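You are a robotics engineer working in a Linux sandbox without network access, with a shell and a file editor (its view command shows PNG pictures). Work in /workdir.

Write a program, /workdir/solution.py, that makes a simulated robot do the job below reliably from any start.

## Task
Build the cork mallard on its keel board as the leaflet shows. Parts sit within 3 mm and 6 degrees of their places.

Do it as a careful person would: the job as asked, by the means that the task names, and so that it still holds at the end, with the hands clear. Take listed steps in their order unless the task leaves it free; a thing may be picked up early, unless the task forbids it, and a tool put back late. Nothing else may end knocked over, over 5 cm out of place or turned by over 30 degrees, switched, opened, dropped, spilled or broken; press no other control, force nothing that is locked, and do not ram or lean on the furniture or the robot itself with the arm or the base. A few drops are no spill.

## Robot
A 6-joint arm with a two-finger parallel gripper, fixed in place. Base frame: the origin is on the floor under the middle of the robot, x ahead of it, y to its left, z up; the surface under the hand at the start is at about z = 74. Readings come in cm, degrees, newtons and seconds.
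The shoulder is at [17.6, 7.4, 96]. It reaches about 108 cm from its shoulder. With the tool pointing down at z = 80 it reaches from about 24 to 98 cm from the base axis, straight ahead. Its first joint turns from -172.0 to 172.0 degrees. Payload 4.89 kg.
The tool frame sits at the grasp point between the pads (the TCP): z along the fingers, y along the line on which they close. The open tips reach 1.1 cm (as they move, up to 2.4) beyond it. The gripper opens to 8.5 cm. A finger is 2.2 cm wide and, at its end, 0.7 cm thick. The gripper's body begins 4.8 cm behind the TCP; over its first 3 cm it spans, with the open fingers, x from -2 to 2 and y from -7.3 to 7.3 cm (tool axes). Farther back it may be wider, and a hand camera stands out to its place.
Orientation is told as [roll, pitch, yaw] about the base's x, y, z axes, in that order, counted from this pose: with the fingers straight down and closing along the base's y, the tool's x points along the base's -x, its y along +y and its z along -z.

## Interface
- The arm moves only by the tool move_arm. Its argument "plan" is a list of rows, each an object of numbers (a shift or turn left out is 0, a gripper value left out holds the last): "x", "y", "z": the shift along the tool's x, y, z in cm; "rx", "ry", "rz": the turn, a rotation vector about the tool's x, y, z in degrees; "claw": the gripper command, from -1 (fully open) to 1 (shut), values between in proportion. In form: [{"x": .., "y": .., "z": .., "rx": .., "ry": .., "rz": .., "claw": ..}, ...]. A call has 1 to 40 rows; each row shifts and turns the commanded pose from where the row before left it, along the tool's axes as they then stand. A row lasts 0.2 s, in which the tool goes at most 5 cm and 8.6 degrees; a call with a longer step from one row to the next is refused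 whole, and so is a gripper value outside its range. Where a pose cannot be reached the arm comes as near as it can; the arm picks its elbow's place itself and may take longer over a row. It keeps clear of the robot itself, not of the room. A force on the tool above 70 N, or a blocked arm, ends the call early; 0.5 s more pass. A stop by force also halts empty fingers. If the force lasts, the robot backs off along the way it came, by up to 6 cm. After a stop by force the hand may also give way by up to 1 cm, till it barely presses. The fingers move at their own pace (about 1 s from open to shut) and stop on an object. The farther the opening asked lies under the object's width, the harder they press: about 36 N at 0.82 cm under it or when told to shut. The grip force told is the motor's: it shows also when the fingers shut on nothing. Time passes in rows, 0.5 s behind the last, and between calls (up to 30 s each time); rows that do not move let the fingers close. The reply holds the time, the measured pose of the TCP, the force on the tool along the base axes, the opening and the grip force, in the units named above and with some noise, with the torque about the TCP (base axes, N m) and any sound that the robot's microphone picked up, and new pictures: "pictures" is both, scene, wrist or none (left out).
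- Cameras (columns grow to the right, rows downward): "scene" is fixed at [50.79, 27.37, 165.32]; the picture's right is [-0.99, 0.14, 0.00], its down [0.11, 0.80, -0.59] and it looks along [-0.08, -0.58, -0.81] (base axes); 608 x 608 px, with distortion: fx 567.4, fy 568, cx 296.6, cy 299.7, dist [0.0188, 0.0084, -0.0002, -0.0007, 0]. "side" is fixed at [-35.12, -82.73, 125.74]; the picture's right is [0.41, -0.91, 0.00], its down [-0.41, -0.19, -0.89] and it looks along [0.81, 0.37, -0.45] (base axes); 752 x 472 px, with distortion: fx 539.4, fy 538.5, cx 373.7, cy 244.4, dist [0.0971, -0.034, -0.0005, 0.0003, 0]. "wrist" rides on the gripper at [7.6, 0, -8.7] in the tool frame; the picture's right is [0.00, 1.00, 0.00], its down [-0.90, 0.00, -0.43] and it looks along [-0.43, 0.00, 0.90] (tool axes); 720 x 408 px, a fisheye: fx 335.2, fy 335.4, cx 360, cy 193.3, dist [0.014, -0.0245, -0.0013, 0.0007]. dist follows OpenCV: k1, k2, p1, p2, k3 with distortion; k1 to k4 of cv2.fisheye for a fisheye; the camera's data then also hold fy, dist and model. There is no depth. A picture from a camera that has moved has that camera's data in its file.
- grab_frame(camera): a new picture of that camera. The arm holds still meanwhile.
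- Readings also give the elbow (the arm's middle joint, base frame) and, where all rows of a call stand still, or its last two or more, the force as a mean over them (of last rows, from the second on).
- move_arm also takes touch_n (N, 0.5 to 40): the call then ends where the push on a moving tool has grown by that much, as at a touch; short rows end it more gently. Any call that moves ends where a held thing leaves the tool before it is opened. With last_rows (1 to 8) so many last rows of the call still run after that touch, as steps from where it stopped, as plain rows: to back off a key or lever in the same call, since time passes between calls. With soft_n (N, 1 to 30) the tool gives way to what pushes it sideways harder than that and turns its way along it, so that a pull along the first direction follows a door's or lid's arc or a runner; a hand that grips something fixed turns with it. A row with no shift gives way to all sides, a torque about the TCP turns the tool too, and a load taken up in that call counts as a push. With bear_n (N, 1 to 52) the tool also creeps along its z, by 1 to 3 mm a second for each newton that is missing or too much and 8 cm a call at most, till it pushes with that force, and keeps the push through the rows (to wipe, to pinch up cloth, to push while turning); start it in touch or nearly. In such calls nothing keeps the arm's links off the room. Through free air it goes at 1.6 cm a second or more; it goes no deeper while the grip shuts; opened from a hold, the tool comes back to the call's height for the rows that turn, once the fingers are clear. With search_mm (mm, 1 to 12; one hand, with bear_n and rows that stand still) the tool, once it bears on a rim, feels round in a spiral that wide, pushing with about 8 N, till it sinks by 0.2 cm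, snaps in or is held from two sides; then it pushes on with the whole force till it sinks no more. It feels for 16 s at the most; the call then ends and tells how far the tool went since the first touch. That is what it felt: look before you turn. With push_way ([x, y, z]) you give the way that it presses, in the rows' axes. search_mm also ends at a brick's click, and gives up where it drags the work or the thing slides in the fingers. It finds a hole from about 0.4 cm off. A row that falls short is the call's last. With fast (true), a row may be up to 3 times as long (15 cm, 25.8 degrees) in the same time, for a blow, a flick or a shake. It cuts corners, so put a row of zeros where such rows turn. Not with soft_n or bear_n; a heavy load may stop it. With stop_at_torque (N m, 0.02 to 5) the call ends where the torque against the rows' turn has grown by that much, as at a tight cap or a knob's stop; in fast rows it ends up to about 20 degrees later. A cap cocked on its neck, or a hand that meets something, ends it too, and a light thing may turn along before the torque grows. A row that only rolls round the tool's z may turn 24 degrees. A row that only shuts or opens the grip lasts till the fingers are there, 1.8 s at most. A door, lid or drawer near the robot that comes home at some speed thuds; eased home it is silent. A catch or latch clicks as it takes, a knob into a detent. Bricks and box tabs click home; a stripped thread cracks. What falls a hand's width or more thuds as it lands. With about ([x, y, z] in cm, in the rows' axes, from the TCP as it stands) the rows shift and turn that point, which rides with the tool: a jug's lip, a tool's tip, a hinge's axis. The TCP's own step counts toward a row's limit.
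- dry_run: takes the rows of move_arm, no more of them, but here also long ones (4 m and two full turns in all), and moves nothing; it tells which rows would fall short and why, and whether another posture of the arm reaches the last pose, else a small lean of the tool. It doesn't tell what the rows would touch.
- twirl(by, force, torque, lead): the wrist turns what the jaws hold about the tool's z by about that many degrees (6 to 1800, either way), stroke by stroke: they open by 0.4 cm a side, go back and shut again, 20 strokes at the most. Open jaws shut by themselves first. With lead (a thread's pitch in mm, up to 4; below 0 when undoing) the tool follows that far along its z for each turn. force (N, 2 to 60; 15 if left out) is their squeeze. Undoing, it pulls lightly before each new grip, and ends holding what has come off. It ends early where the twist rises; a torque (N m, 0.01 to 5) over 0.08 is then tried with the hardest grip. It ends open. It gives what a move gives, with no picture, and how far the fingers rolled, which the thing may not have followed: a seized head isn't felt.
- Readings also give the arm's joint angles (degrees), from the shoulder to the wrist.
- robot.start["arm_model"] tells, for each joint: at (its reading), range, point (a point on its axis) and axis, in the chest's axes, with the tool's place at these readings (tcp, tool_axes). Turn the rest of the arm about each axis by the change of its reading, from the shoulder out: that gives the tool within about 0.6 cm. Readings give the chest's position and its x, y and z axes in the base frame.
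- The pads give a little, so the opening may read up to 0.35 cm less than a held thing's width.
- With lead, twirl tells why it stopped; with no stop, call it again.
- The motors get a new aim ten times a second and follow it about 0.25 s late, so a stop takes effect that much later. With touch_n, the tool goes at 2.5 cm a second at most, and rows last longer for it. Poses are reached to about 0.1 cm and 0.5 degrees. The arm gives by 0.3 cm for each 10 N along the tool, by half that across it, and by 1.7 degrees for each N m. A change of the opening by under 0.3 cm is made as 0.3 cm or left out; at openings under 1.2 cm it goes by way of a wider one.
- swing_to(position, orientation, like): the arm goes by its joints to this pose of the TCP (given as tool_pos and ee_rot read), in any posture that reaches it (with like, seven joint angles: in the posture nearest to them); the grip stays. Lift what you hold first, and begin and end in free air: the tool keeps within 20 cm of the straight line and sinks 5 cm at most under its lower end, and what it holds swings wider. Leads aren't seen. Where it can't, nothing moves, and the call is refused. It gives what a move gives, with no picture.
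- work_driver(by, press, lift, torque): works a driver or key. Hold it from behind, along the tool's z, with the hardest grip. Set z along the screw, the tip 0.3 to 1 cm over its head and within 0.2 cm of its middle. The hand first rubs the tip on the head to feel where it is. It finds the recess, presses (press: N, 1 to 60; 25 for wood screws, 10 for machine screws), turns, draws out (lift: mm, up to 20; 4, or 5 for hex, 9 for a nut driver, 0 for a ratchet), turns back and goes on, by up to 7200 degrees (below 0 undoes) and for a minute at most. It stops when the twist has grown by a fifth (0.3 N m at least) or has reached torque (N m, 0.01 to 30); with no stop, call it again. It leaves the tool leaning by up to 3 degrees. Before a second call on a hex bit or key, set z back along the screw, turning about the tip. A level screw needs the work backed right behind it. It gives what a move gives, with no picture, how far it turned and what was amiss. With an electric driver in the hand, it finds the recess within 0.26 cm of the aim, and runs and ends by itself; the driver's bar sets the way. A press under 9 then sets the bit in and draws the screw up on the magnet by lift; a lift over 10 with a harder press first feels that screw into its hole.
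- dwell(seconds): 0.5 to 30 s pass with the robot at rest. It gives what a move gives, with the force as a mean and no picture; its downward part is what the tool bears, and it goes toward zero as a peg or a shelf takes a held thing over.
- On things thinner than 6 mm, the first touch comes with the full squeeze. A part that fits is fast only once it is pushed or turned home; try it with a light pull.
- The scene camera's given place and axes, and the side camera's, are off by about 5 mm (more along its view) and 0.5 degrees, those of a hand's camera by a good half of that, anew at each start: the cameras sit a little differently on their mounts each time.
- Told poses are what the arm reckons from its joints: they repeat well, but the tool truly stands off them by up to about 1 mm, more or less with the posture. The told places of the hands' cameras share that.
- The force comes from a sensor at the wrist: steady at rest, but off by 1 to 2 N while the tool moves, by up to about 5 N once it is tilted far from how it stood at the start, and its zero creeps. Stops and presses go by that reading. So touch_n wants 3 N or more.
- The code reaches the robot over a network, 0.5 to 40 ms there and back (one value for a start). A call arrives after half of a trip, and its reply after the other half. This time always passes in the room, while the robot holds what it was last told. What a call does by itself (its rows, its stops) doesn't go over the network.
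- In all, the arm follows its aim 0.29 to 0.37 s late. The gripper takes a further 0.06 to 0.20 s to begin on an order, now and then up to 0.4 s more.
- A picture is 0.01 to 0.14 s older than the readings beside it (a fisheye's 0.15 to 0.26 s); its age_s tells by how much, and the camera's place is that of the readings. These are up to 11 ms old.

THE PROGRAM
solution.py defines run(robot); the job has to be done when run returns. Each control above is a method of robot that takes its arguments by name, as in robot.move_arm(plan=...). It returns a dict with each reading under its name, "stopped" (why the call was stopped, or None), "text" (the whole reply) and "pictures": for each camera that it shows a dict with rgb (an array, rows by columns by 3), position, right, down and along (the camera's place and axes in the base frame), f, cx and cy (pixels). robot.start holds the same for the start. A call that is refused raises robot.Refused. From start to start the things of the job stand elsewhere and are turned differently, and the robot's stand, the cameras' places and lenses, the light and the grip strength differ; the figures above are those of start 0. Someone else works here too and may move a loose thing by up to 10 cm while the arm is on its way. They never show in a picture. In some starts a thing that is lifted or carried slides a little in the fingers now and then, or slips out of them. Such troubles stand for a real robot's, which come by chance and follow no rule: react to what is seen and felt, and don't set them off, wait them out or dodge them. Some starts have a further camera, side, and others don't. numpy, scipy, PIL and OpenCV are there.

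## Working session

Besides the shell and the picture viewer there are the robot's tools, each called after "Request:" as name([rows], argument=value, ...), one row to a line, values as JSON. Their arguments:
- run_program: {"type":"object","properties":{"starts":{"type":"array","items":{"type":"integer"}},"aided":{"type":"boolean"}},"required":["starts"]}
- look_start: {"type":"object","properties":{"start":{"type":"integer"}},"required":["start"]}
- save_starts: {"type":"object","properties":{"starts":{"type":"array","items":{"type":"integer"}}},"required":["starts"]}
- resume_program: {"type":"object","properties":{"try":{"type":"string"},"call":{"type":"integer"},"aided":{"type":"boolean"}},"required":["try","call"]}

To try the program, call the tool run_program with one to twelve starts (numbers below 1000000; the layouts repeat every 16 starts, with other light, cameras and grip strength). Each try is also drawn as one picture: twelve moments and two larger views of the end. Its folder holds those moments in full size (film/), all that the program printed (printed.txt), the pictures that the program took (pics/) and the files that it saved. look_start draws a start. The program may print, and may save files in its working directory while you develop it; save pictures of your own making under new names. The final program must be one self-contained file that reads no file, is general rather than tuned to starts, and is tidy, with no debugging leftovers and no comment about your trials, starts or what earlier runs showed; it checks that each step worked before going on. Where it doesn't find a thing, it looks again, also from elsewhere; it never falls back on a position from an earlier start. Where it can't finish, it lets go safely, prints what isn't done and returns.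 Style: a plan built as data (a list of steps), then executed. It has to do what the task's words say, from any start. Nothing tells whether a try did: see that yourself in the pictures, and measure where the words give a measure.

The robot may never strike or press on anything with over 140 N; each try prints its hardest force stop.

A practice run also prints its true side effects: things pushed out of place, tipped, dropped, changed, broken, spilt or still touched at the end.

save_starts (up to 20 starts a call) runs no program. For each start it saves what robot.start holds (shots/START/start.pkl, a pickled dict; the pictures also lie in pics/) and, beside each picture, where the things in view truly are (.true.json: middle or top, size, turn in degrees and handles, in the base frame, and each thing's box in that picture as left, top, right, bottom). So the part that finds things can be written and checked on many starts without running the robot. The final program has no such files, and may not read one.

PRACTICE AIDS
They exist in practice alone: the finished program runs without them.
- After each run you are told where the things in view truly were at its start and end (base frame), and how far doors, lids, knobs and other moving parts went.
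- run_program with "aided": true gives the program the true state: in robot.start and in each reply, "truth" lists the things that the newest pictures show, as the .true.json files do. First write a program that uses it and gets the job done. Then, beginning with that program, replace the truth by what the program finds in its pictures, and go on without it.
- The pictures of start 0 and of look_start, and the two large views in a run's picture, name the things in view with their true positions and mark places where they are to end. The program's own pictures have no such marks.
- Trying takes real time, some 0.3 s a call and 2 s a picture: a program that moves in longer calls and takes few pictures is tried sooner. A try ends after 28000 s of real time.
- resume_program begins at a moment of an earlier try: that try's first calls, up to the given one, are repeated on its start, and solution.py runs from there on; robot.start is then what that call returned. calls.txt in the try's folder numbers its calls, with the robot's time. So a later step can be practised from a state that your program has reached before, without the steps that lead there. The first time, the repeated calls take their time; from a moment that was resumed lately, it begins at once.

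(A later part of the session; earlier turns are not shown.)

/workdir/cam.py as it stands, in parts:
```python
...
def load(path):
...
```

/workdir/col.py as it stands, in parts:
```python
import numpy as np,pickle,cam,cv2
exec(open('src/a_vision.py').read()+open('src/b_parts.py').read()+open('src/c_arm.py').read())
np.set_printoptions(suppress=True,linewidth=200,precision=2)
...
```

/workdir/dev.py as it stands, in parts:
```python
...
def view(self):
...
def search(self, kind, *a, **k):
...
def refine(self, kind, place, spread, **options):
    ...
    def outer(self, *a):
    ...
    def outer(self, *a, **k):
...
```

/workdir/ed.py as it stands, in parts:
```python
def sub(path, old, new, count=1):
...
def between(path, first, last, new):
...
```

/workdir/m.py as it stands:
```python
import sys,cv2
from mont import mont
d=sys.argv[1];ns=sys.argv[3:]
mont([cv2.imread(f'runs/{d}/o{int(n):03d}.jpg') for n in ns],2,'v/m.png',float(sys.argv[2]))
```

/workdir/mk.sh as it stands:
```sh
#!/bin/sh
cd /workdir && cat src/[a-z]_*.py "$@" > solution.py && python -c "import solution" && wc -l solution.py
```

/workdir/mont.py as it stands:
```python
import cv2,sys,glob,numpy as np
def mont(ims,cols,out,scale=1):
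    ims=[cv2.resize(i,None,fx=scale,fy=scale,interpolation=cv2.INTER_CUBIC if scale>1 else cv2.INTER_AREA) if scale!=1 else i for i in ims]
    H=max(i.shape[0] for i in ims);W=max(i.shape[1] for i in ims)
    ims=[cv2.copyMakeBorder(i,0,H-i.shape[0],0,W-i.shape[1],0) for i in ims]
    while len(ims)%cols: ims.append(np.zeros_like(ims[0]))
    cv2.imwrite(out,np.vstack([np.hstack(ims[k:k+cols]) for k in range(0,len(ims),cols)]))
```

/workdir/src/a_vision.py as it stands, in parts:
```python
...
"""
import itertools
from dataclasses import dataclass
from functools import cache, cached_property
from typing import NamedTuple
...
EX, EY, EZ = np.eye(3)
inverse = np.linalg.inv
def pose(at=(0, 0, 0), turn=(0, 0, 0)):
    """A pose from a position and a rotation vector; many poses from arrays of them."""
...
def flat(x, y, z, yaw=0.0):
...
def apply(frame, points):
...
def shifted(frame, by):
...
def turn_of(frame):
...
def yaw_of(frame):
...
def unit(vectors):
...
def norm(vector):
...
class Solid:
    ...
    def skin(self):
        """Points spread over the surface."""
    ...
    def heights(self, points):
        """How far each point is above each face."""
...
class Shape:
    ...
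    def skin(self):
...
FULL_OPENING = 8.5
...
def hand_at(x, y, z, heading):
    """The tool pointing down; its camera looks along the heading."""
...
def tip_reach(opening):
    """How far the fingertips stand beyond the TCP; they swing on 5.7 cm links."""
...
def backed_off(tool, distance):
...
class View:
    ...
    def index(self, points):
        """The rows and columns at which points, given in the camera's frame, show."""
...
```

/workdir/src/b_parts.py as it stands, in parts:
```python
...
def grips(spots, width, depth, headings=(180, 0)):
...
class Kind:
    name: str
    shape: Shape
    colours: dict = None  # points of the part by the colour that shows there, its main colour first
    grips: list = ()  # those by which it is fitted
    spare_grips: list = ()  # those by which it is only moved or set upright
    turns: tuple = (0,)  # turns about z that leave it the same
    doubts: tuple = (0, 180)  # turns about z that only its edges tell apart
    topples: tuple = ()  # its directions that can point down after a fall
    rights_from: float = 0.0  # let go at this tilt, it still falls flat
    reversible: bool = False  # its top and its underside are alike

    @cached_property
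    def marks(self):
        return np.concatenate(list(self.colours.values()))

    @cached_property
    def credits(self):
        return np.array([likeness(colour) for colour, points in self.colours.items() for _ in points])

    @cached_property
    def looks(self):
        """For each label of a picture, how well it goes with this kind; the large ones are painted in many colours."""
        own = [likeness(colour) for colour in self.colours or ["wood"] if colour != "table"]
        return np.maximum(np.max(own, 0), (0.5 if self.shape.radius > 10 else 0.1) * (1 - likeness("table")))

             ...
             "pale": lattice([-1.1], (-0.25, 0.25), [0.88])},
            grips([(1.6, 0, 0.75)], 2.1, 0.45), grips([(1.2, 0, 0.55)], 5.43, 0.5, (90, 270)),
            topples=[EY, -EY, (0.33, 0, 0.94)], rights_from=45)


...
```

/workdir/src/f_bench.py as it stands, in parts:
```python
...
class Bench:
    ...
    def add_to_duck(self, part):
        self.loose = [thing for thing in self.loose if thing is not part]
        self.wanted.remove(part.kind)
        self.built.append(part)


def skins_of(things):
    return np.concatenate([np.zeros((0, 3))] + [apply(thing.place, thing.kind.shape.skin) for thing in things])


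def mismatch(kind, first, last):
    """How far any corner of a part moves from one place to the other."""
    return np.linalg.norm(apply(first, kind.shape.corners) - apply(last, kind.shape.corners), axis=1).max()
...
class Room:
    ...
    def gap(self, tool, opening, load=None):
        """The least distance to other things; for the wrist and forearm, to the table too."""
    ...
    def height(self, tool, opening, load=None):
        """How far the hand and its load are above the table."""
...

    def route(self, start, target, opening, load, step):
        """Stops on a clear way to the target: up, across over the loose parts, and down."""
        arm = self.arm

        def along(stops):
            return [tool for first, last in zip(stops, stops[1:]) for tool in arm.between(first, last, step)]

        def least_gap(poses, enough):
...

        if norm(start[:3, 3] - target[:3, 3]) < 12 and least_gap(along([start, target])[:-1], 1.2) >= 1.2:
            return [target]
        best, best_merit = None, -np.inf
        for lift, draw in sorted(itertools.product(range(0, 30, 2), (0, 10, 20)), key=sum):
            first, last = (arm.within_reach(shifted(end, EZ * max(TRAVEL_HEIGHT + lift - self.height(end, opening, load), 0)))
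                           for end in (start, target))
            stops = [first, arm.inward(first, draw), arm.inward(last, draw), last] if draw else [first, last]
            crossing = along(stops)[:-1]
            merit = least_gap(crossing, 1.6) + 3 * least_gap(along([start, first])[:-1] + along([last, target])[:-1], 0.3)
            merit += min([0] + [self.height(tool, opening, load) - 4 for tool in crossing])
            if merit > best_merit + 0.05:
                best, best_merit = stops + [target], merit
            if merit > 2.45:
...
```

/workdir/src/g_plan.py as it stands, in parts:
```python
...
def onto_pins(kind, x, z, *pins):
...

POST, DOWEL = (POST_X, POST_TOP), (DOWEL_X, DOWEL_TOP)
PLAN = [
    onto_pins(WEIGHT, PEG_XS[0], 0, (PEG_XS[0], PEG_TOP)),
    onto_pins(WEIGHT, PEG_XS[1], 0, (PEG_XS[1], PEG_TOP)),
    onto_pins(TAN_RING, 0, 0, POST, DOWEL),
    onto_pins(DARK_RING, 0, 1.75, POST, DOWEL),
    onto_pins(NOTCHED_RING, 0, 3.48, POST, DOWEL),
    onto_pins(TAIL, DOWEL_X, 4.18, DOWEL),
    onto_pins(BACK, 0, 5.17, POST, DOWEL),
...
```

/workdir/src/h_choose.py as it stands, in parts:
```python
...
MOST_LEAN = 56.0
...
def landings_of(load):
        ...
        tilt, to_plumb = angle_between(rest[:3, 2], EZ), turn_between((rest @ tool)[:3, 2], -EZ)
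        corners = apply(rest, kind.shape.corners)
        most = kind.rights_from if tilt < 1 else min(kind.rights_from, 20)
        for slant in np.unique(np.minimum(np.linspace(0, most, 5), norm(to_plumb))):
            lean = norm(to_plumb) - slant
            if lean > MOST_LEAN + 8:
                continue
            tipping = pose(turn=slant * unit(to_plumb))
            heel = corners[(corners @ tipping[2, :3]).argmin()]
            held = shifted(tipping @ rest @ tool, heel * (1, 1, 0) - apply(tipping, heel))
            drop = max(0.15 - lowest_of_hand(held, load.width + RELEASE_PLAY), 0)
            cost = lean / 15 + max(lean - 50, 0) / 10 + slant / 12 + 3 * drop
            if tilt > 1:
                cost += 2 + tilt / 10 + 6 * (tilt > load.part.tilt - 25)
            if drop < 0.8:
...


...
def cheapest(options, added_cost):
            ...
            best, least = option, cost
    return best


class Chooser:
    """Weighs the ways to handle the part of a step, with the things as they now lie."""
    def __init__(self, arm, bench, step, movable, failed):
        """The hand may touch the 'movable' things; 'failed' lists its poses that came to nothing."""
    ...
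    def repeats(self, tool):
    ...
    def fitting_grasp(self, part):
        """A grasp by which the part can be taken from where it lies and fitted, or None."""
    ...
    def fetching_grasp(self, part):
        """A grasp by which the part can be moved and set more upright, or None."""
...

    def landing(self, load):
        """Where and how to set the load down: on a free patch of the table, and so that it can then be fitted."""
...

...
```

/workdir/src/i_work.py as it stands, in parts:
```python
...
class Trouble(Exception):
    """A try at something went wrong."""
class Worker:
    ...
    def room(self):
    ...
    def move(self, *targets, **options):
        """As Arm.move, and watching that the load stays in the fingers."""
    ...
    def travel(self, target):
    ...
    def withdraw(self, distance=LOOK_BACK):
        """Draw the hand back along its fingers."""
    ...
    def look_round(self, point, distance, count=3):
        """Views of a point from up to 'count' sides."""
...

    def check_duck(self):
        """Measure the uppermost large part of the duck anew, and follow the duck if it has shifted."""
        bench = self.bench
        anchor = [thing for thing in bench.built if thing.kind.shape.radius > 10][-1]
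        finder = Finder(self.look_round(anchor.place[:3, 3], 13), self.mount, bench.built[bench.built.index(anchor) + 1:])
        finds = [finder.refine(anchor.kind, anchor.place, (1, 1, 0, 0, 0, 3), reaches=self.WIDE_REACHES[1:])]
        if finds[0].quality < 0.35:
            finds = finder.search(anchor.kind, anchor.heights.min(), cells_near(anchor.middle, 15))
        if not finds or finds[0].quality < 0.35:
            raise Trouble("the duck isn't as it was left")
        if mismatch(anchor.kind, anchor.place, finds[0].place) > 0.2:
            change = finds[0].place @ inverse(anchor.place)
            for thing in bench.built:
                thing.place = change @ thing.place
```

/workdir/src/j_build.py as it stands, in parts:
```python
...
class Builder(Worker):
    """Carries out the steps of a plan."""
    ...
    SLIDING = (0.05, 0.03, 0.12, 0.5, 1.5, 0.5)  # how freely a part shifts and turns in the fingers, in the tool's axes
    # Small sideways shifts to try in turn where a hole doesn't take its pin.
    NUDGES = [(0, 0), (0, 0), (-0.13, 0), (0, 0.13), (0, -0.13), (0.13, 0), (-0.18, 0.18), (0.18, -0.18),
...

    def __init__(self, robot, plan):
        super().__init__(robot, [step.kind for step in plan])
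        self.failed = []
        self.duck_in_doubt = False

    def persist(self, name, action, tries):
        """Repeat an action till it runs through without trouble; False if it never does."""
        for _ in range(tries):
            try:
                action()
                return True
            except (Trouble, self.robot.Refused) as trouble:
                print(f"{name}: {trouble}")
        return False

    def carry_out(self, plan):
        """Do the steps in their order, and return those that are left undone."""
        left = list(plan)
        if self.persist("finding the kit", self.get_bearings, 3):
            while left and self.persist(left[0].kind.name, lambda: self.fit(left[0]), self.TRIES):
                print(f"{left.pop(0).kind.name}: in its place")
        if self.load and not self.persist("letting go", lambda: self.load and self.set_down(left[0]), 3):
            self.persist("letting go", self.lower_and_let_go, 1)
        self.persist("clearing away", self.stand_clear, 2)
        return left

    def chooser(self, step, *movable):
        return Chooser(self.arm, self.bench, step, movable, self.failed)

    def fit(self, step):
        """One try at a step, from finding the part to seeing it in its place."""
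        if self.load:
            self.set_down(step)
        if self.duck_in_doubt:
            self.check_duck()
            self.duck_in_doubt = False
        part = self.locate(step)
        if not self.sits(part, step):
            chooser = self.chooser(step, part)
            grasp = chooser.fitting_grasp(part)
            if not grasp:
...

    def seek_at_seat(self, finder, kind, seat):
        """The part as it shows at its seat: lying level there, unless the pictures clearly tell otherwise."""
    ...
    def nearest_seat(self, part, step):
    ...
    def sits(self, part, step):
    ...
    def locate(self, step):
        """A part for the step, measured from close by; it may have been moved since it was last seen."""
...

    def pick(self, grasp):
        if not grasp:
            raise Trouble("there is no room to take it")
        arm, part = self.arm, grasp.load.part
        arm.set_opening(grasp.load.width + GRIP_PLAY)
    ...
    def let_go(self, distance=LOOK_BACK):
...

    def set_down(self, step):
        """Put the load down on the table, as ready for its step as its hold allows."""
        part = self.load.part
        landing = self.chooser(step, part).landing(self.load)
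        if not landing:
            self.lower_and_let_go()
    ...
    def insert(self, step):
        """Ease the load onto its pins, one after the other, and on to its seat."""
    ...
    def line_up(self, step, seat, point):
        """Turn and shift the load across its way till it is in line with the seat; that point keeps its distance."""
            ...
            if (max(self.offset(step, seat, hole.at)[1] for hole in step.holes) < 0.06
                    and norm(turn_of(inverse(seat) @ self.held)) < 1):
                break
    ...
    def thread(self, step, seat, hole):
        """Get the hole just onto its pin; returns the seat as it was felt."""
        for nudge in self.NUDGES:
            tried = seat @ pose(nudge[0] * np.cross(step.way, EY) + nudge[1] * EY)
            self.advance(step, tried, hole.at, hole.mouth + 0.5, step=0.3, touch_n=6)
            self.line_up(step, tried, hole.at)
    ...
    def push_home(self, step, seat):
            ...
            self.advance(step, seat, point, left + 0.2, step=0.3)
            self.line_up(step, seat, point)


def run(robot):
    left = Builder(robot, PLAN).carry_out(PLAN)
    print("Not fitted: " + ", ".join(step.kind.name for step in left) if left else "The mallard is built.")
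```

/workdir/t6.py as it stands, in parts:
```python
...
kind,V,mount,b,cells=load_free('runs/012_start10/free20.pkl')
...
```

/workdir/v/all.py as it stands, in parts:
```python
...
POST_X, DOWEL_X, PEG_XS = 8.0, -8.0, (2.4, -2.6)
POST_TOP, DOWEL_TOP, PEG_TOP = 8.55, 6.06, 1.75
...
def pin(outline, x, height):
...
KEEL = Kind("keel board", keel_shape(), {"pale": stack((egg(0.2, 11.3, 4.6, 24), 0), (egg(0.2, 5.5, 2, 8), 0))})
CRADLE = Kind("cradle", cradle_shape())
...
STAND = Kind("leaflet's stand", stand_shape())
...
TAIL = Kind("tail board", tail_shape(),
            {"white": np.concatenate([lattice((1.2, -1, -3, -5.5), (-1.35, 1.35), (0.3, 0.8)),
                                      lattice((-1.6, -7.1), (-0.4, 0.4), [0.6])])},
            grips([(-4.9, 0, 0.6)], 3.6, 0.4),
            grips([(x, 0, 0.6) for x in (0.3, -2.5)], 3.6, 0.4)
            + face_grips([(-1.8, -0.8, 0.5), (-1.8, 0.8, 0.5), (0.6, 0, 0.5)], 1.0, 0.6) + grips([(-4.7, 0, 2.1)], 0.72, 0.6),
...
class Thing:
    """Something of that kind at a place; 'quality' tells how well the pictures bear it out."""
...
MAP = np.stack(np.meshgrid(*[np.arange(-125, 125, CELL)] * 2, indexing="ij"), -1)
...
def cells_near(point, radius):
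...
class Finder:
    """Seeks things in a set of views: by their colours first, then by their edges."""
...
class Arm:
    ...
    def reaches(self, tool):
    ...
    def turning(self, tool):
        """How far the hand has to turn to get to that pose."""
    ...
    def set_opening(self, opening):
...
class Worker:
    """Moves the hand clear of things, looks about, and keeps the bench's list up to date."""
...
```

```bash
cd /workdir && grep -B5 "didn't close" runs/012_start4/printed.txt | grep "^      m\|close" | cut -c1-170 | tail -26
```

```text
      m  6 t1024 [42.92, -77.7, 80.46] [4.5, -6.1, 57.1] d[-0.11  0.06  0.06] [ 0.1  0.3 -0.5] F[0.  0.4 1.7] w7.03   
      m  9 t1027 [42.89, -77.2, 76.52] [4.5, -6.1, 57.1] d[-0.12  0.04  0.08] [ 0.1  0.3 -0.5] F[0.1 0.3 1.3] w7.03 {'touch_n': 6}  
      m  2 t1029 [42.64, -77.36, 77.85] [3.4, -5.6, 57.7] d[-0.37 -0.12  1.41] [-0.9 -0.3 -0. ] F[-5.36  4.95 14.9 ] w3.04   
      m  2 t1032 [42.58, -77.5, 78.39] [2.5, -5.6, 57.8] d[-0.43 -0.26  1.95] [-1.4 -1.1 -0. ] F[0.03 0.42 1.17] w7.0   
      m  4 t1034 [42.9, -78.0, 82.49] [4.0, -5.9, 57.6] d[-0.13  0.02  0.1 ] [-0.4  0.  -0.1] F[0.2 0.8 0.9] w7.0   
bill: the fingers didn't close on it
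      m  4 t1166 [41.62, -78.18, 80.5] [4.7, -17.6, 23.3] d[-0.09  0.06  0.11] [-0.1  0.  -0.6] F[0.6 0.2 1.9] w7.03   
      m  9 t1168 [42.59, -77.37, 76.69] [4.8, -17.6, 23.8] d[-0.09  0.07  0.1 ] [-0.   0.1 -0.1] F[0.8 0.3 1.7] w7.03 {'touch_n': 6}  
      m  2 t1171 [42.43, -77.6, 77.81] [4.4, -17.8, 24.0] d[-0.25 -0.16  1.22] [-0.3 -0.3  0. ] F[-1.22  0.9  11.41] w0.0  stopped in row 1: the held thing left the tool;
      m  2 t1173 [42.47, -77.6, 77.6] [4.4, -17.9, 24.0] d[ 0.04  0.   -0.21] [ 0.  -0.1  0. ] F[0.54 0.01 2.41] w7.1   
      m  4 t1175 [40.94, -78.78, 83.37] [4.4, -17.9, 24.0] d[-0.01 -0.02 -0.14] [ 0.  -0.1  0. ] F[0.7 0.3 1.9] w7.1   
bill: the fingers didn't close on it
      m 32 t1212 [46.04, -77.56, 80.29] [-5.1, -17.6, -163.3] d[ 0.   -0.02 -0.12] [-0.1  0.2 -0.2] F[-0.8  1.2  0.4] w7.1   
      m  9 t1215 [44.82, -77.54, 76.48] [-5.1, -17.5, -163.3] d[ 0.02  0.01 -0.13] [-0.   0.1 -0.2] F[-0.5  1.4  0.9] w7.1 {'touch_n': 6}  
      m  2 t1217 [45.06, -77.65, 77.67] [-4.4, -17.4, -163.2] d[ 0.26 -0.1   1.06] [-0.6 -0.1  0.1] F[-0.57  3.93  7.5 ] w1.58  stopped in row 2: the held thing left the 
      m  2 t1220 [45.04, -77.62, 77.82] [-4.2, -17.2, -163.3] d[-0.02  0.03  0.15] [-0.1 -0.2 -0. ] F[-0.57  1.16  0.56] w7.1   
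      m  5 t1221 [46.86, -77.54, 83.02] [-4.7, -17.1, -163.1] d[-0.05  0.03 -0.36] [ 0.4 -0.2  0. ] F[-0.3  1.2  0. ] w7.1   
bill: the fingers didn't close on it
      m  4 t1253 [45.02, -78.54, 80.39] [-5.0, -14.6, -144.0] d[-0.07  0.04 -0.03] [0.4 0.  0. ] F[0.2 1.2 0.7] w7.1   
      m 10 t1256 [43.99, -78.87, 76.57] [-5.0, -14.5, -144.1] d[-0.09  0.05  0.01] [ 0.5 -0.  -0.1] F[0.2 1.2 0.4] w7.1 {'touch_n': 6}  
      m  2 t1258 [44.0, -78.85, 78.04] [-3.6, -14.9, -144.3] d[-0.08  0.07  1.48] [-0.8 -0.5  0.1] F[-4.49  7.16 15.22] w2.84   
      m  2 t1261 [44.03, -78.94, 77.98] [-3.8, -14.9, -144.3] d[-0.05 -0.02  1.42] [-0.7 -0.4  0. ] F[0.04 0.79 0.39] w7.1   
      m  4 t1262 [45.59, -78.32, 82.34] [-4.9, -14.8, -144.0] d[-0.01  0.09 -0.  ] [0.2 0.2 0.1] F[0.  1.1 0.4] w7.1   
bill: the fingers didn't close on it
```

```bash
cd /workdir && cat > e1.py <<'E'
from ed import *
# bill: flips end over end
sub('b_parts.py','''grips([(1.6, 0, 0.75)], 2.1, 0.45), grips([(1.2, 0, 0.55)], 5.43, 0.5, (90, 270)),
            topples=[EY, -EY, (0.33, 0, 0.94)], rights_from=45)''','''grips([(1.6, 0, 0.75)], 2.1, 0.45),
            grips([(0.7, 0, 0.85)], 2.05, 0.5) + grips([(1.2, 0, 0.55)], 5.43, 0.5, (90, 270)),
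            topples=[EY, -EY, (0.33, 0, 0.94)], rights_from=68)''')
sub('b_parts.py','rights_from: float = 0.0  # let go at this tilt, it still falls flat','rights_from: float = 0.0  # the steepest tilt from which it is let fall flat')
sub('a_vision.py','''    @cached_property
    def facets(self):''','''    @cached_property
    def centroid(self):
        return self.skin.mean(0)

    @cached_property
    def facets(self):''')
sub('h_choose.py','''        corners = apply(rest, kind.shape.corners)
''','''        corners, centroid = apply(rest, kind.shape.corners), apply(rest, kind.shape.centroid)
''')
sub('h_choose.py','''            if lean > MOST_LEAN + 8:
                continue
            tipping = pose(turn=slant * unit(to_plumb))
            heel = corners[(corners @ tipping[2, :3]).argmin()]
''','''            tipping = pose(turn=slant * unit(to_plumb))
            heel = corners[(corners @ tipping[2, :3]).argmin()]
            overhang = apply(tipping, centroid - heel)
            falls_back = slant == 0 or overhang @ np.cross(EZ, unit(to_plumb)) > 0.1 * overhang[2]
            if lean > MOST_LEAN + 8 or not falls_back:
                continue
''')
# routes leave and arrive along the fingers where straight up is blocked
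sub('f_bench.py','''    def route(self, start, target, opening, load, step):
        """Stops on a clear way to the target: up, across over the loose parts, and down."""
        arm = self.arm
''','''    def way_out(self, end, opening):
        """Where the hand can rise freely: at that pose, or else farther back along its fingers."""
        def least_gap(distance):
            tools = [backed_off(end, back) for back in range(1, distance + 1)]
            tools += [shifted(backed_off(end, distance), rise * EZ) for rise in range(1, 14)]
            return min(0.8, *[self.gap(tool, opening) for tool in tools]) - distance / 50

        distances = [distance for distance in (3, 6, 9) if self.arm.reaches(backed_off(end, distance))]
        return backed_off(end, max([0, *distances], key=least_gap)) if least_gap(0) < 0.75 else end

    def route(self, start, target, opening, load, step):
        """Stops on a clear way to the target: out, up, across over the loose parts, down and in."""
        arm = self.arm
''')
sub('f_bench.py','''        best, best_merit = None, -np.inf
        for lift, draw in''','''        exit_, entry = self.way_out(start, opening), self.way_out(target, opening)
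        best, best_merit = None, -np.inf
        for lift, draw in''')
sub('f_bench.py','for end in (start, target))','for end in (exit_, entry))')
sub('f_bench.py','least_gap(along([start, first])[:-1] + along([last, target])[:-1], 0.3)','least_gap(along([exit_, first])[:-1] + along([last, entry])[:-1], 0.3)')
sub('f_bench.py','best, best_merit = stops + [target], merit','best, best_merit = stops, merit')
sub('f_bench.py','''        return best
''','''        return [exit_] * (exit_ is not start) + best + [entry] * (entry is not target) + [target]
''')
E
python e1.py && timeout 200 python t6.py | tail -5 | sed 's/np.float64//g' && timeout 500 python g1.py 2>&1 | cut -c1-200
```

```text
grasp 0.2991152762449376 [(0.3), (0.02), (0.0), (0.0), (0.0), (0.32), (0.78), (0.75), (1.23), (1.9), (2.54), (2.61), (2.67), (2.42)]
[ 48.26 -55.79  79.49] [(0.5)]
[ 48.26 -55.79  92.04] [(1.2), (1.8), (3.0), (3.0), (3.0)]
[ 49.77 -54.87  92.05] [(3.0), (3.0), (3.0), (2.8), (2.6), (2.4), (2.3), (2.2), (2.1), (2.1), (2.1), (2.2), (2.3), (2.2), (2.2), (2.0), (1.9), (1.9), (1.9), (1.9), (2.0), (2.1), (2.2), (2.4), (2.5), (2.7), (2.8)]
[ 49.77 -54.87  90.39] [(1.9)]
grasp 1.5s cost10.5 lean21 w1.75 at[ 6.   -5.17  0.88] landing cost8.2 lean53 heldtilt38 resttilt0 [ 94.15 -22.91  73.95]
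grasp 3.0s cost18.0 lean5 w5.95 at[0.75 1.11 2.98] landing cost17.9 lean3 heldtilt87 resttilt87 [ 76.68 -16.98  75.87]
ballast weight [0. 1. 0.]: grasp 3.0s cost6.9 lean45 w3.4 at[-0.   -1.29  2.04] landing cost4.2 lean34 heldtilt11 resttilt0 [ 76.   -11.    74.02]
tan cork ring [0. 0. 1.]: grasp 0.9s cost17.9 lean54 w2.8 at[ 4.35 -4.18 -0.6 ] landing cost10.9 lean51 heldtilt75 resttilt0 [ 79.2  -23.    74.02]
dark cork ring [0. 0. 1.]: grasp 0.9s cost18.1 lean45 w2.8 at[ 1.68  4.2  -0.83] landing cost12.4 lean60 heldtilt75 resttilt0 [ 79.2  -23.    74.02]
notched cork ring [0. 0. 1.]: grasp 0.9s cost18.1 lean45 w2.6 at[ 1.69  4.05 -0.83] landing cost12.4 lean60 heldtilt75 resttilt0 [ 79.17 -23.    74.02]
tail board [0. 1. 0.]: grasp 1.9s cost7.4 lean0 w1.0 at[-1.8  -2.63  0.5 ] landing cost7.7 lean49 heldtilt41 resttilt0 [ 75.91 -11.    74.02]
tail board [-0. -1. -0.]: grasp 2.1s cost7.4 lean0 w1.0 at[-1.8   2.63  0.5 ] landing cost7.7 lean49 heldtilt41 resttilt0 [ 75.91 -11.    74.02]
tail board [0.   0.81 0.58]: grasp 1.4s cost12.1 lean36 w1.0 at[-1.8  -2.63  0.5 ] landing cost7.7 lean49 heldtilt41 resttilt0 [ 75.91 -11.    74.02]
tail board [ 0.   -0.81  0.58]: grasp 1.6s cost12.1 lean36 w1.0 at[-1.8   2.63  0.5 ] landing cost7.7 lean49 heldtilt41 resttilt0 [ 75.91 -11.    74.02]
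tail board [0.35 0.   0.94]: grasp 2.7s cost12.8 lean52 w3.6 at[-6.71 -0.    0.01] landing cost9.4 lean53 heldtilt55 resttilt0 [ 82.09 -11.    74.02]
cork back [0.   0.62 0.78]: grasp 1.2s cost14.0 lean52 w0.94 at[ 8.3  -3.63  0.47] landing cost7.8 lean49 heldtilt41 resttilt0 [ 76.17 -19.9   74.02]
cork back [ 0.   -0.62  0.78]: grasp 1.2s cost14.0 lean52 w0.94 at[8.3  3.63 0.47] landing cost7.8 lean49 heldtilt41 resttilt0 [ 79.2  -20.    74.02]
cork back [0. 0. 1.]: NO GRASP 0.4s
neck collar [0. 1. 0.]: grasp 2.4s cost6.9 lean45 w3.92 at[-0.   -1.35  1.9 ] landing cost4.2 lean34 heldtilt11 resttilt0 [ 76.   -11.    74.02]
neck collar [1. 1. 0.]: grasp 2.3s cost7.4 lean45 w3.92 at[-0.96 -0.96  1.9 ] landing cost4.2 lean34 heldtilt11 resttilt0 [ 76.   -11.    74.02]
mallard head [ 0.    1.   -0.05]: grasp 1.3s cost7.0 lean51 w5.48 at[ 0.68 -0.59  4.62] landing cost3.4 lean36 heldtilt0 resttilt0 [ 73.   -16.32  74.02]
mallard head [ 0.   -1.   -0.05]: grasp 1.4s cost7.0 lean42 w5.48 at[0.68 0.71 4.51] landing cost4.0 lean45 heldtilt0 resttilt0 [ 70.   -19.32  74.02]
mallard head [ 1.    0.   -0.56]: grasp 1.3s cost4.6 lean52 w3.95 at[0.83 0.   4.85] landing cost1.6 lean9 heldtilt0 resttilt0 [ 72.32 -17.    74.02]
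mallard head [1. 0. 0.]: grasp 1.5s cost6.7 lean45 w3.95 at[ 0.25 -0.    4.55] landing cost4.0 lean45 heldtilt0 resttilt0 [ 76.59 -10.66  74.02]
mallard head [-1. -0. -0.]: grasp 1.4s cost6.7 lean45 w3.95 at[1.75 0.   4.55] landing cost4.0 lean45 heldtilt0 resttilt0 [ 73.68 -17.    74.02]
bill [0. 1. 0.]: grasp 0.6s cost8.1 lean27 w5.43 at[ 1.2  -1.36  1.24] landing cost5.9 lean29 heldtilt34 resttilt0 [ 76.   -12.21  73.9 ]
bill [-0. -1. -0.]: grasp 0.6s cost8.1 lean27 w5.43 at[1.2  1.36 1.24] landing cost5.9 lean29 heldtilt34 resttilt0 [ 76.   -12.21  73.9 ]
bill [0.33 0.   0.94]: grasp 0.7s cost15.7 lean44 w2.05 at[-1.18  0.   -0.52] landing cost9.9 lean49 heldtilt68 resttilt0 [ 74.05 -13.39  73.9 ]
```

```bash
cd /workdir && cat > e2.py <<'E'
from ed import *
sub('g_plan.py','''    onto_pins(TAIL, DOWEL_X, 4.18, DOWEL),''','''    onto_pins(TAIL, DOWEL_X, 4.18, DOWEL, NOTCH),''')
sub('g_plan.py','''POST, DOWEL = (POST_X, POST_TOP), (DOWEL_X, DOWEL_TOP)''','''POST, DOWEL, NOTCH = (POST_X, POST_TOP), (DOWEL_X, DOWEL_TOP), (DOWEL_X - 2.5, 5.23)''')
sub('f_bench.py','''        self.built.append(part)
''','''        self.built.append(part)

    def lose_last(self):
        """Note that the last part fitted has come off the duck."""
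        part = self.built.pop()
        part.quality = 0.0
        self.wanted.append(part.kind)
        self.loose.append(part)
''')
between('i_work.py','    def check_duck(self):',None,'''    def check_duck(self):
        """Measure the duck anew by its uppermost large part, and see that the small ones on it are still there."""
        bench = self.bench
        anchor = [thing for thing in bench.built if thing.kind.shape.radius > 10][-1]
        views = self.look_round((anchor.middle + bench.built[-1].middle) / 2, 13)
        finder = Finder(views, self.mount, bench.built[bench.built.index(anchor) + 1:])
        finds = [finder.refine(anchor.kind, anchor.place, (1, 1, 0, 0, 0, 3), reaches=self.WIDE_REACHES[1:])]
        if finds[0].quality < 0.35:
            finds = finder.search(anchor.kind, anchor.heights.min(), cells_near(anchor.middle, 15))
        if not finds or finds[0].quality < 0.35:
            raise Trouble("the duck isn't as it was left")
        if mismatch(anchor.kind, anchor.place, finds[0].place) > 0.2:
            change = finds[0].place @ inverse(anchor.place)
            for thing in bench.built:
                thing.place = change @ thing.place
        while (last := bench.built[-1]) is not anchor:
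            if Finder(views, self.mount).refine(last.kind, last.place, (0.15, 0.15, 0, 0, 0, 2)).quality > 0.2:
                break
            bench.lose_last()
''')
between('j_build.py','    def __init__(self, robot, plan):','    def seek_at_seat','''    def __init__(self, robot, plan):
        super().__init__(robot, [step.kind for step in plan])
        self.plan = plan
        self.failed = []
        self.duck_in_doubt = False

    @property
    def steps_left(self):
        return self.plan[len(self.plan) - len(self.bench.wanted):]

    def persist(self, name, action, tries=1):
        """Repeat an action till it runs through without trouble; False if it never does."""
        for _ in range(tries):
            try:
                action()
                return True
            except (Trouble, self.robot.Refused) as trouble:
                print(f"{name}: {trouble}")
        return False

    def carry_out(self):
        """Do the steps in their order, as far as they can be done, and leave the hand empty and clear."""
        tries = Counter()
        if self.persist("finding the kit", self.get_bearings, 3):
            while self.steps_left and tries[len(self.steps_left)] < self.TRIES:
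                tries[len(self.steps_left)] += 1
                self.persist(self.steps_left[0].kind.name, self.try_next_step)
        if self.load and not self.persist("letting go", self.empty_hand, 3):
            self.persist("letting go", self.lower_and_let_go)
        self.persist("clearing away", self.stand_clear, 2)

    def chooser(self, step, *movable):
        return Chooser(self.arm, self.bench, step, movable, self.failed)

    def try_next_step(self):
        """Put right what the last try has left, and try the next step."""
        self.empty_hand()
        if self.duck_in_doubt:
            self.check_duck()
            self.duck_in_doubt = False
        self.fit(self.steps_left[0])

    def fit(self, step):
        """One try at a step, from finding the part to seeing it in its place."""
        part = self.locate(step)
        if not self.sits(part, step):
            grasp = self.chooser(step, part).fitting_grasp(part)
            if not grasp:
                self.lay_ready(step, part)
                raise Trouble("it had to be laid ready first")
            self.pick(grasp)
            self.insert(step)
            self.let_go()
            self.arm.set_opening(FULL_OPENING)
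            seen = self.seek_at_seat(self.finder([self.arm.view()]), part.kind, self.nearest_seat(part, step))
            if not self.sits(seen, step):
                part.quality = 0.0
                raise Trouble("it isn't seen in its place")
            part.place = seen.place
        seat = self.nearest_seat(part, step)
        part.place = seat @ flat(0, 0, 0, yaw_of(inverse(seat) @ part.place))
        self.bench.add_to_duck(part)
        print(f"{part.kind.name}: in its place")

''')
sub('j_build.py','''    def pick(self, grasp):
        if not grasp:
            raise Trouble("there is no room to take it")
''','''    def lay_ready(self, step, part):
        """Bring a part that can't be fitted from where it lies into the open, and more upright."""
        for movable in ([part], self.bench.loose):
            if grasp := self.chooser(step, *movable).fetching_grasp(part):
                self.pick(grasp)
                self.empty_hand()
                return
        self.tip_over(part, self.chooser(step, part).tipping_pose(part))

    def tip_over(self, part, tool):
        if tool is None:
            raise Trouble("there is no room to take it")
        self.failed.append(tool)
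        self.arm.set_opening(0)
        self.travel(backed_off(tool, 2))
        part.quality = 0.0
        self.move(backed_off(tool, 0.8 - self.room().height(tool, 0)), step=0.25, touch_n=4)
        self.withdraw()

    def pick(self, grasp):
''')
sub('j_build.py','''    def set_down(self, step):
        """Put the load down on the table, as ready for its step as its hold allows."""
        part = self.load.part
        landing = self.chooser(step, part).landing(self.load)
''','''    def empty_hand(self):
        """Put the load, if any, down on the table, as ready for its step as its hold allows."""
        if not self.load:
            return
        part = self.load.part
        landing = self.chooser(self.steps_left[0], part).landing(self.load)
''')
sub('j_build.py','''        if self.load and not self.persist("letting go", self.empty_hand, 3):
''','''        if not self.persist("letting go", self.empty_hand, 3) and self.load:
''')
sub('j_build.py','''        for nudge in self.NUDGES:
            tried = seat @ pose(nudge[0] * np.cross(step.way, EY) + nudge[1] * EY)
''','''        first = np.array(step.holes[0].at)
        for ahead, aside in self.NUDGES:
            if hole is step.holes[0]:
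                tried = seat @ pose(ahead * np.cross(step.way, EY) + aside * EY)
            else:
                tried = seat @ pose(first, np.degrees(aside / max(norm(hole.at - first), 7)) * EZ) @ pose(-first)
''')
sub('j_build.py','norm(turn_of(inverse(seat) @ self.held)) < 1):','norm(turn_of(inverse(seat) @ self.held)) < 0.8):')
sub('j_build.py','''            self.line_up(step, seat, point)


def run(robot):
    left = Builder(robot, PLAN).carry_out(PLAN)
    print("Not fitted: " + ", ".join(step.kind.name for step in left) if left else "The mallard is built.")''','''            self.line_up(step, seat, point)
        if left > 0.4:
            raise Trouble("it doesn't go home")


def run(robot):
    builder = Builder(robot, PLAN)
    builder.carry_out()
    left = [step.kind.name for step in builder.steps_left]
    print("Not fitted: " + ", ".join(left) if left else "The mallard is built.")''')
sub('j_build.py','''    # Small sideways shifts to try in turn where a hole doesn't take its pin.''','''    # Small shifts to try in turn where a hole doesn't take its pin; a part that is on one pin turns about it.''')
sub('a_vision.py','import itertools\n','import itertools\nfrom collections import Counter\n')
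sub('h_choose.py','''    def landing(self, load):''','''    def tipping_pose(self, part):
        """Where the shut fingers can press down one side of a part that lies on its back, or None."""
        spots = apply(part.place, np.outer((-0.7, 0.7), part.kind.shape.high * EY)) + tip_reach(0) * EZ
        tools = [hand_at(*spot, heading) for spot in spots for heading in range(0, 360, 30) if part.tilt > 150]
        return min((tool for tool in tools if self.least_gap([backed_off(tool, back) for back in (-2, 0, 2)], 0) > 0.5),
                   key=lambda tool: self.repeats(tool) + self.arm.turning(tool) / 360, default=None)

    def landing(self, load):''')
E
python e2.py && grep -n "set_down\|behind_tips" src/*.py dev.py drop.py; ./mk.sh dev.py; grep -n "t[0-9]" runs/012_start7/printed.txt | grep -n "" | tail -1; python rep2.py 012_start7 | tail -30
```

```text
src/a_vision.py:296:def behind_tips(tips, opening):
2173 solution.py
307:457:      m  9 t732 [57.2, -30.99, 105.99] [0.2, -0.1, -30.0] d[-0.06  0.05  0.02] [ 0.1 -0.2  0. ] F[ 0.18 -0.65  1.45] w8.47   
cork back: there is no room to take it
   HUNT14 low-0.1 [q0.88 [ 57.24 -31.04 75.67] yaw-151 tilt178, q0.71 yaw-151 tilt2] o115
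   fetching_grasp 0.3s None 
   fetching_grasp 0.3s None 
cork back: there is no room to take it
   HUNT15 low-0.1 [q0.90 [ 57.26 -31.03 75.69] yaw-151 tilt178, q0.72 yaw-151 tilt2] o118
   fetching_grasp 0.4s None 
   fetching_grasp 0.4s None 
cork back: there is no room to take it
   HUNT16 low-0.1 [q0.91 [ 57.26 -31.03 75.69] yaw-151 tilt178, q0.73 yaw-151 tilt2] o121
   fetching_grasp 0.4s None 
   fetching_grasp 0.4s None 
cork back: there is no room to take it
   HUNT17 low-0.1 [q0.91 [ 57.25 -31.03 75.69] yaw-151 tilt178, q0.60 yaw-151 tilt3] o124
   fetching_grasp 0.3s None 
   fetching_grasp 0.3s None 
cork back: there is no room to take it
   HUNT18 low-0.1 [q0.90 [ 57.26 -31.03 75.69] yaw-151 tilt178, q0.51 yaw-151 tilt2] o127
   fetching_grasp 0.4s None 
   fetching_grasp 0.4s None 
cork back: there is no room to take it
   HUNT19 low-0.1 [q0.90 [ 57.26 -31.04 75.68] yaw-151 tilt178, q0.72 yaw-151 tilt2] o130
   fetching_grasp 0.4s None 
   fetching_grasp 0.3s None 
cork back: there is no room to take it
   HUNT20 low-0.1 [q0.90 [ 57.26 -31.04 75.67] yaw-151 tilt178, q0.72 yaw-151 tilt2] o133
   fetching_grasp 0.3s None 
   fetching_grasp 0.3s None 
cork back: there is no room to take it
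Not fitted: cork back, neck collar, mallard head, bill
```

```bash
cd /workdir && cat > mkshim.py <<'E'
"""mkshim.py RUN freeNN: writes shim.py, which restores the bench as it was at that hunt; prints the call to resume at."""
import sys,pickle,base64,re,zlib
run,n=sys.argv[1],int(sys.argv[2]); start=int(run.split('start')[1])
d=pickle.load(open(f'runs/{run}/free{n:02d}.pkl','rb'))
st=pickle.load(open(f'shots/{start}/start.pkl','rb'))
state={k:d[k] for k in ('mount','top','table','standing','loose')}
state['start']={k:st[k] for k in ('arm_model','chest position')}
blob=base64.b64encode(zlib.compress(pickle.dumps(state))).decode()
open('shim.py','w').write(f'''
import base64 as _b, zlib as _z
_S = _pickle.loads(_z.decompress(_b.b64decode("{blob}")))
def _bearings(self):
    kinds = {{k.name: k for k in (KEEL, CRADLE, STAND, *[s.kind for s in PLAN])}}
    b = self.bench; b.top = _S['top']; self.mount = _S['mount']
    b.cells = np.unpackbits(_S['table'])[:MAP.shape[0] * MAP.shape[1]].reshape(MAP.shape[:2]) > 0
    st = [Thing(kinds[n], p, 1.0) for n, p in _S['standing']]
    b.leaflet = [t for t in st if t.kind is STAND]; b.built = [t for t in st if t.kind is not STAND]
    for t in b.built[2:]: b.wanted.remove(t.kind)
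    b.loose = [Thing(kinds[n], p, q) for n, p, q in _S['loose']]
Worker.get_bearings = _bearings
_run2 = run
def run(robot):
    for k, v in _S['start'].items(): robot.start.setdefault(k, v)
    _run2(robot)
''')
t=0
for l in open(f'runs/{run}/printed.txt'):
    m=re.match(r' +m *\d+ t(\d+)',l)
    if m: t=int(m[1])
    if l.startswith(f'    HUNT{n} '): break
print([l.strip() for l in open(f'runs/{run}/calls.txt') if t<float(l.split()[1])<t+3])
E
python mkshim.py 012_start7 14 && ./mk.sh dev.py shim.py
```

```text
['290 640.8 s move_arm']
2189 solution.py
```

Request:
resume_program(try="012_start7", call=290)

```text
start 7: the program ran to its end; ended at 1440 s after 304 calls; force stops 0; side effects: none; picture: runs/013_start7/film.png
truly, at the start (base frame, cm): ballast weight middle [61.7, -56.1, 74.7], turned 93.0 degrees; ballast weight middle [28.0, -45.2, 74.7], turned 35.0 degrees; tan cork ring middle [24.6, -61.6, 74.9], turned -134.0 degrees; dark cork ring middle [89.8, -30.5, 74.9], turned -47.0 degrees; notched cork ring middle [35.4, -70.5, 74.9], turned -131.0 degrees; tail board middle [39.8, -40.2, 75.5], turned 43.0 degrees; cork back middle [63.1, -23.9, 75.8], turned -133.0 degrees; neck collar middle [49.7, -36.6, 74.4], turned -164.0 degrees; mallard head middle [55.6, -68.2, 76.9], turned 114.0 degrees; bill middle [78.1, -42.8, 74.9], turned -21.0 degrees
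truly, at the end (base frame, cm): ballast weight middle [55.0, -49.7, 78.9], turned 15.0 degrees; ballast weight middle [58.5, -46.1, 78.9], turned 160.0 degrees; tan cork ring middle [56.6, -48.1, 79.1], turned -135.0 degrees; dark cork ring middle [56.5, -48.1, 80.9], turned -135.0 degrees; notched cork ring middle [56.6, -48.2, 82.6], turned -135.0 degrees; tail board middle [64.6, -40.2, 83.9], turned -135.0 degrees; cork back middle [58.1, -32.7, 76.0], turned -150.0 degrees; neck collar middle [49.7, -36.6, 74.5], turned -164.0 degrees; mallard head middle [55.6, -68.2, 76.9], turned 114.0 degrees; bill middle [78.1, -42.8, 74.9], turned -21.0 degrees; keel board middle [56.6, -48.1, 80.9], turned -135.0 degrees
 0.   -0.01] [ 0.1  0.  -0.2] F[ 0.5 -0.2  1.6] w8.53   
    HUNT34 cork back 2.9s low-0.0 ['q0.90 [ 58.11 -32.63  76.07] yaw-150 tilt142', 'q0.50 [ 58.08 -32.55  76.17] yaw26 tilt139'] o134
    fitting_grasp 0.0s None 
    fetching_grasp 6.9s None 
    fetching_grasp 6.6s None 
cork back: there is no room to take it
== cork back cpu 161
      m  2 t1359 [58.12, -32.62, 90.61] [-0.1, -0.1, 149.9] d[0.01 0.01 0.  ] [ 0.1  0.  -0.1] F[ 0.1 -0.2  1.3] w8.53   
      m 12 t1363 [58.12, -32.61, 90.61] [0.0, -0.2, -120.4] d[0.01 0.02 0.  ] [-0.2  0.1 -0.4] F[ 0.3 -0.8  1.1] w8.53   
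      m 12 t1367 [58.11, -32.59, 90.59] [-0.1, 0.1, -30.2] d[-0.    0.04 -0.02] [-0.   0.1 -0.2] F[-0.7 -0.8  1.2] w8.53   
    HUNT35 cork back 2.2s low-0.0 ['q0.91 [ 58.13 -32.62  76.07] yaw-150 tilt142', 'q0.48 [ 58.02 -32.55  76.27] yaw26 tilt138'] o137
    fitting_grasp 0.0s None 
    fetching_grasp 6.9s None 
    fetching_grasp 6.8s None 
cork back: there is no room to take it
== cork back cpu 177
      m  2 t1386 [58.11, -32.59, 90.59] [-0.1, 0.1, -30.3] d[-0.02  0.03 -0.02] [-0.   0.1 -0.3] F[-0.2 -1.   1. ] w8.53   
      m 12 t1390 [58.1, -32.63, 90.57] [-0.2, -0.1, -120.0] d[-0.03 -0.01 -0.04] [ 0.   0.2 -0. ] F[-0.6 -0.6  1. ] w8.53   
      m 12 t1394 [58.1, -32.62, 90.56] [0.0, -0.2, 150.1] d[-0.03  0.   -0.05] [0.1 0.2 0.1] F[ 0.3 -1.1  1.4] w8.53   
    HUNT36 cork back 2.8s low-0.0 ['q0.91 [ 58.13 -32.62  76.06] yaw-150 tilt142', 'q0.48 [ 58.03 -32.55  76.27] yaw26 tilt138'] o140
    fitting_grasp 0.0s None 
    fetching_grasp 6.7s None 
    fetching_grasp 6.5s None 
cork back: there is no room to take it
== cork back cpu 194
      m  2 t1412 [58.1, -32.62, 90.56] [0.0, -0.2, 150.1] d[-0.03  0.   -0.04] [0.1 0.2 0.1] F[ 0.  -1.   1.7] w8.53   
      m 12 t1417 [58.1, -32.6, 90.57] [0.0, 0.0, -120.0] d[-0.03  0.02 -0.03] [-0.  0.  0.] F[ 0.3 -1.   1.2] w8.53   
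      m 12 t1421 [58.12, -32.6, 90.57] [-0.3, 0.1, -30.1] d[-0.01  0.02 -0.03] [-0.2  0.2 -0.1] F[ 0.8 -1.3  0.8] w8.53   
    HUNT37 cork back 2.8s low-0.0 ['q0.91 [ 58.13 -32.62  76.07] yaw-150 tilt142', 'q0.48 [ 57.96 -32.57  76.33] yaw26 tilt138'] o143
    fitting_grasp 0.0s None 
    fetching_grasp 6.3s None 
    fetching_grasp 6.2s None 
cork back: there is no room to take it
      m  9 t1440 [58.17, -32.59, 105.98] [-0.3, 0.1, -30.2] d[0.04 0.03 0.01] [-0.2  0.2 -0.2] F[-0.13 -0.62  1.03] w8.53   
Not fitted: cork back, neck collar, mallard head, bill
KEEL 56.74 -47.94 78.17 -134.73 clock 1440.2 cpu 210
```

```bash
cd /workdir && ls runs | tail -3 && grep -v "^      m" runs/013_start7/printed.txt | head -24 | cut -c1-190; grep -n "tip_over\|tipping_pose" src/*.py
```

```text
012_start7
012_start8
013_start7
== cork back cpu 0
      stock neck collar views=3 0.6s ['q0.11 [ 52.73 -15.71  74.43] yaw21 tilt0', 'q0.10 [ 52.72 -15.6   74.43] yaw90 tilt0', 'q0.07 [ 56.31 -11.99  74.43] yaw-110 tilt0'] 
      stock mallard head views=3 0.2s ['q0.16 [ 56.08 -72.16  76.95] yaw75 tilt0', 'q0.12 [ 54.35 -70.12  76.95] yaw91 tilt0'] 
      stock bill views=3 0.2s ['q0.74 [ 78.22 -42.78  74.82] yaw-21 tilt0', 'q0.33 [84.3  12.42 74.82] yaw-138 tilt0'] 
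    refine cork back q0.38 colour0.35 mid[0.03 0.1  0.  ] [0.03 0.1  0.  ] [0.  0.  0.2] o1
    refine cork back q0.39 colour0.35 mid[0.02 0.09 0.03] [0.02 0.09 0.03] [-0.1  0.1  0.2] o2
    HUNT1 cork back 2.1s low-0.1 ['q0.90 [ 57.25 -31.03  75.65] yaw-151 tilt178', 'q0.73 [ 57.13 -31.07  79.14] yaw-151 tilt2'] o3
    HUNT2 cork back 2.9s low-0.1 ['q0.89 [ 57.25 -31.03  75.68] yaw-151 tilt178', 'q0.71 [ 57.14 -31.08  79.17] yaw-151 tilt2'] o6
    fitting_grasp 0.0s None 
    fetching_grasp 0.4s None 
    fetching_grasp 0.4s None 
cork back: it had to be laid ready first
== cork back cpu 9
      stock neck collar views=3 0.6s ['q0.11 [ 52.79 -15.43  74.43] yaw176 tilt0', 'q0.10 [ 52.8  -15.83  74.43] yaw170 tilt0', 'q0.08 [ 56.47 -11.72  74.43] yaw-83 tilt0'] 
      stock mallard head views=3 0.1s ['q0.18 [ 55.97 -73.06  76.95] yaw87 tilt0'] 
      stock bill views=3 0.2s ['q0.70 [ 78.23 -42.82  74.82] yaw-21 tilt0', 'q0.32 [83.92 11.77 74.82] yaw42 tilt0'] 
    refine cork back q0.39 colour0.36 mid[0.08 0.12 0.  ] [0.08 0.11 0.  ] [0.  0.  0.3] o9
    refine cork back q0.39 colour0.36 mid[0.06 0.1  0.04] [0.05 0.11 0.04] [0.1 0.1 0.3] o10
    HUNT3 cork back 2.2s low-0.1 ['q0.90 [ 57.26 -31.05  75.68] yaw-151 tilt178', 'q0.72 [ 57.15 -31.1   79.17] yaw-151 tilt2'] o11
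    HUNT4 cork back 2.4s low-0.1 ['q0.91 [ 57.27 -31.03  75.7 ] yaw-151 tilt178', 'q0.49 [ 57.23 -30.94  78.62] yaw-151 tilt2'] o14
    fitting_grasp 0.0s None 
    fetching_grasp 0.4s None 
    fetching_grasp 0.4s None 
cork back: it had to be laid ready first
src/h_choose.py:155:    def tipping_pose(self, part):
src/j_build.py:145:        self.tip_over(part, self.chooser(step, part).tipping_pose(part))
src/j_build.py:147:    def tip_over(self, part, tool):
```

```bash
cd /workdir && python m.py 013_start7 0.6 141 142 143 144 && sed -n 1,30p runs/013_start7/printed.txt | grep "^      m" | cut -c1-200
```

```text
      m  2 t642 [57.25, -31.01, 93.03] [-0.1, 0.2, -29.8] d[-0.01  0.03  0.06] [0.  0.2 0.2] F[ 0.8 -0.5  0.9] w8.47   
      m  2 t643 [57.24, -31.0, 93.01] [-0.1, 0.2, -29.8] d[-0.02  0.04  0.04] [0.  0.2 0.2] F[ 0.77 -0.66  0.97] w8.47   
      m 12 t647 [57.24, -31.0, 93.02] [-0.2, -0.1, -120.0] d[-0.02  0.04  0.05] [ 0.   0.2 -0. ] F[ 0.6 -0.5  1.2] w8.47   
      m 12 t652 [57.24, -31.02, 93.03] [-0.1, -0.2, 149.8] d[-0.02  0.02  0.06] [ 0.2  0.1 -0.2] F[1.1 0.  0. ] w8.47   
      m  2 t658 [57.22, -31.04, 90.19] [-0.1, -0.2, 149.9] d[-0.03 -0.01  0.  ] [ 0.2  0.1 -0.1] F[ 0.8 -0.7  0.9] w8.47   
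      m 12 t662 [57.23, -31.05, 90.2] [-0.2, 0.1, -120.1] d[-0.02 -0.02  0.01] [ 0.2  0.1 -0.1] F[ 0.1 -1.2  1.2] w8.47   
      m 12 t666 [57.21, -31.05, 90.2] [-0.1, 0.0, -30.1] d[-0.04 -0.02  0.01] [-0.1  0.1 -0.1] F[1.3 0.1 0.8] w8.47   
      m  2 t674 [57.22, -31.05, 90.19] [-0.1, 0.0, -30.2] d[-0.03 -0.02  0.  ] [-0.1  0.1 -0.2] F[1.1  0.12 1.04] w0.0   
      m  4 t675 [55.67, -27.91, 81.85] [-0.1, 0.0, -30.2] d[-0.02 -0.01  0.03] [-0.1  0.1 -0.2] F[ 0.2 -1.   1.4] w0.0   
      m 20 t678 [55.66, -27.91, 79.86] [-0.1, 0.1, -30.2] d[-0.03 -0.01  2.69] [-0.   0.1 -0.2] F[ 1.1 -0.6  1.5] w0.0 {'touch_n': 4} stopped in row 11: the force on the tool changed by as much  
      m  4 t679 [55.68, -27.9, 85.86] [-0.1, 0.0, -30.2] d[-0.01  0.    0.  ] [-0.1  0.1 -0.2] F[ 0.8 -0.8  0.2] w0.0   
      m  3 t681 [57.29, -31.07, 92.95] [-0.1, 0.1, -30.2] d[ 0.04 -0.04 -0.02] [-0.   0.1 -0.2] F[ 0.7 -0.6  0.4] w0.0   
      m  2 t683 [57.28, -31.07, 92.96] [-0.1, 0.1, -30.2] d[ 0.03 -0.04 -0.01] [-0.   0.1 -0.2] F[ 0.59 -0.3   0.4 ] w8.53   
      m 12 t687 [57.29, -31.08, 92.96] [-0.2, 0.1, -120.0] d[ 0.04 -0.05 -0.01] [0.2 0.1 0. ] F[-0.1 -0.2  1.2] w8.53   
      m 12 t691 [57.29, -31.06, 92.97] [-0.1, -0.1, 149.9] d[ 0.04 -0.03 -0.  ] [ 0.1  0.  -0.1] F[0.9 0.1 0.5] w8.53   
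```

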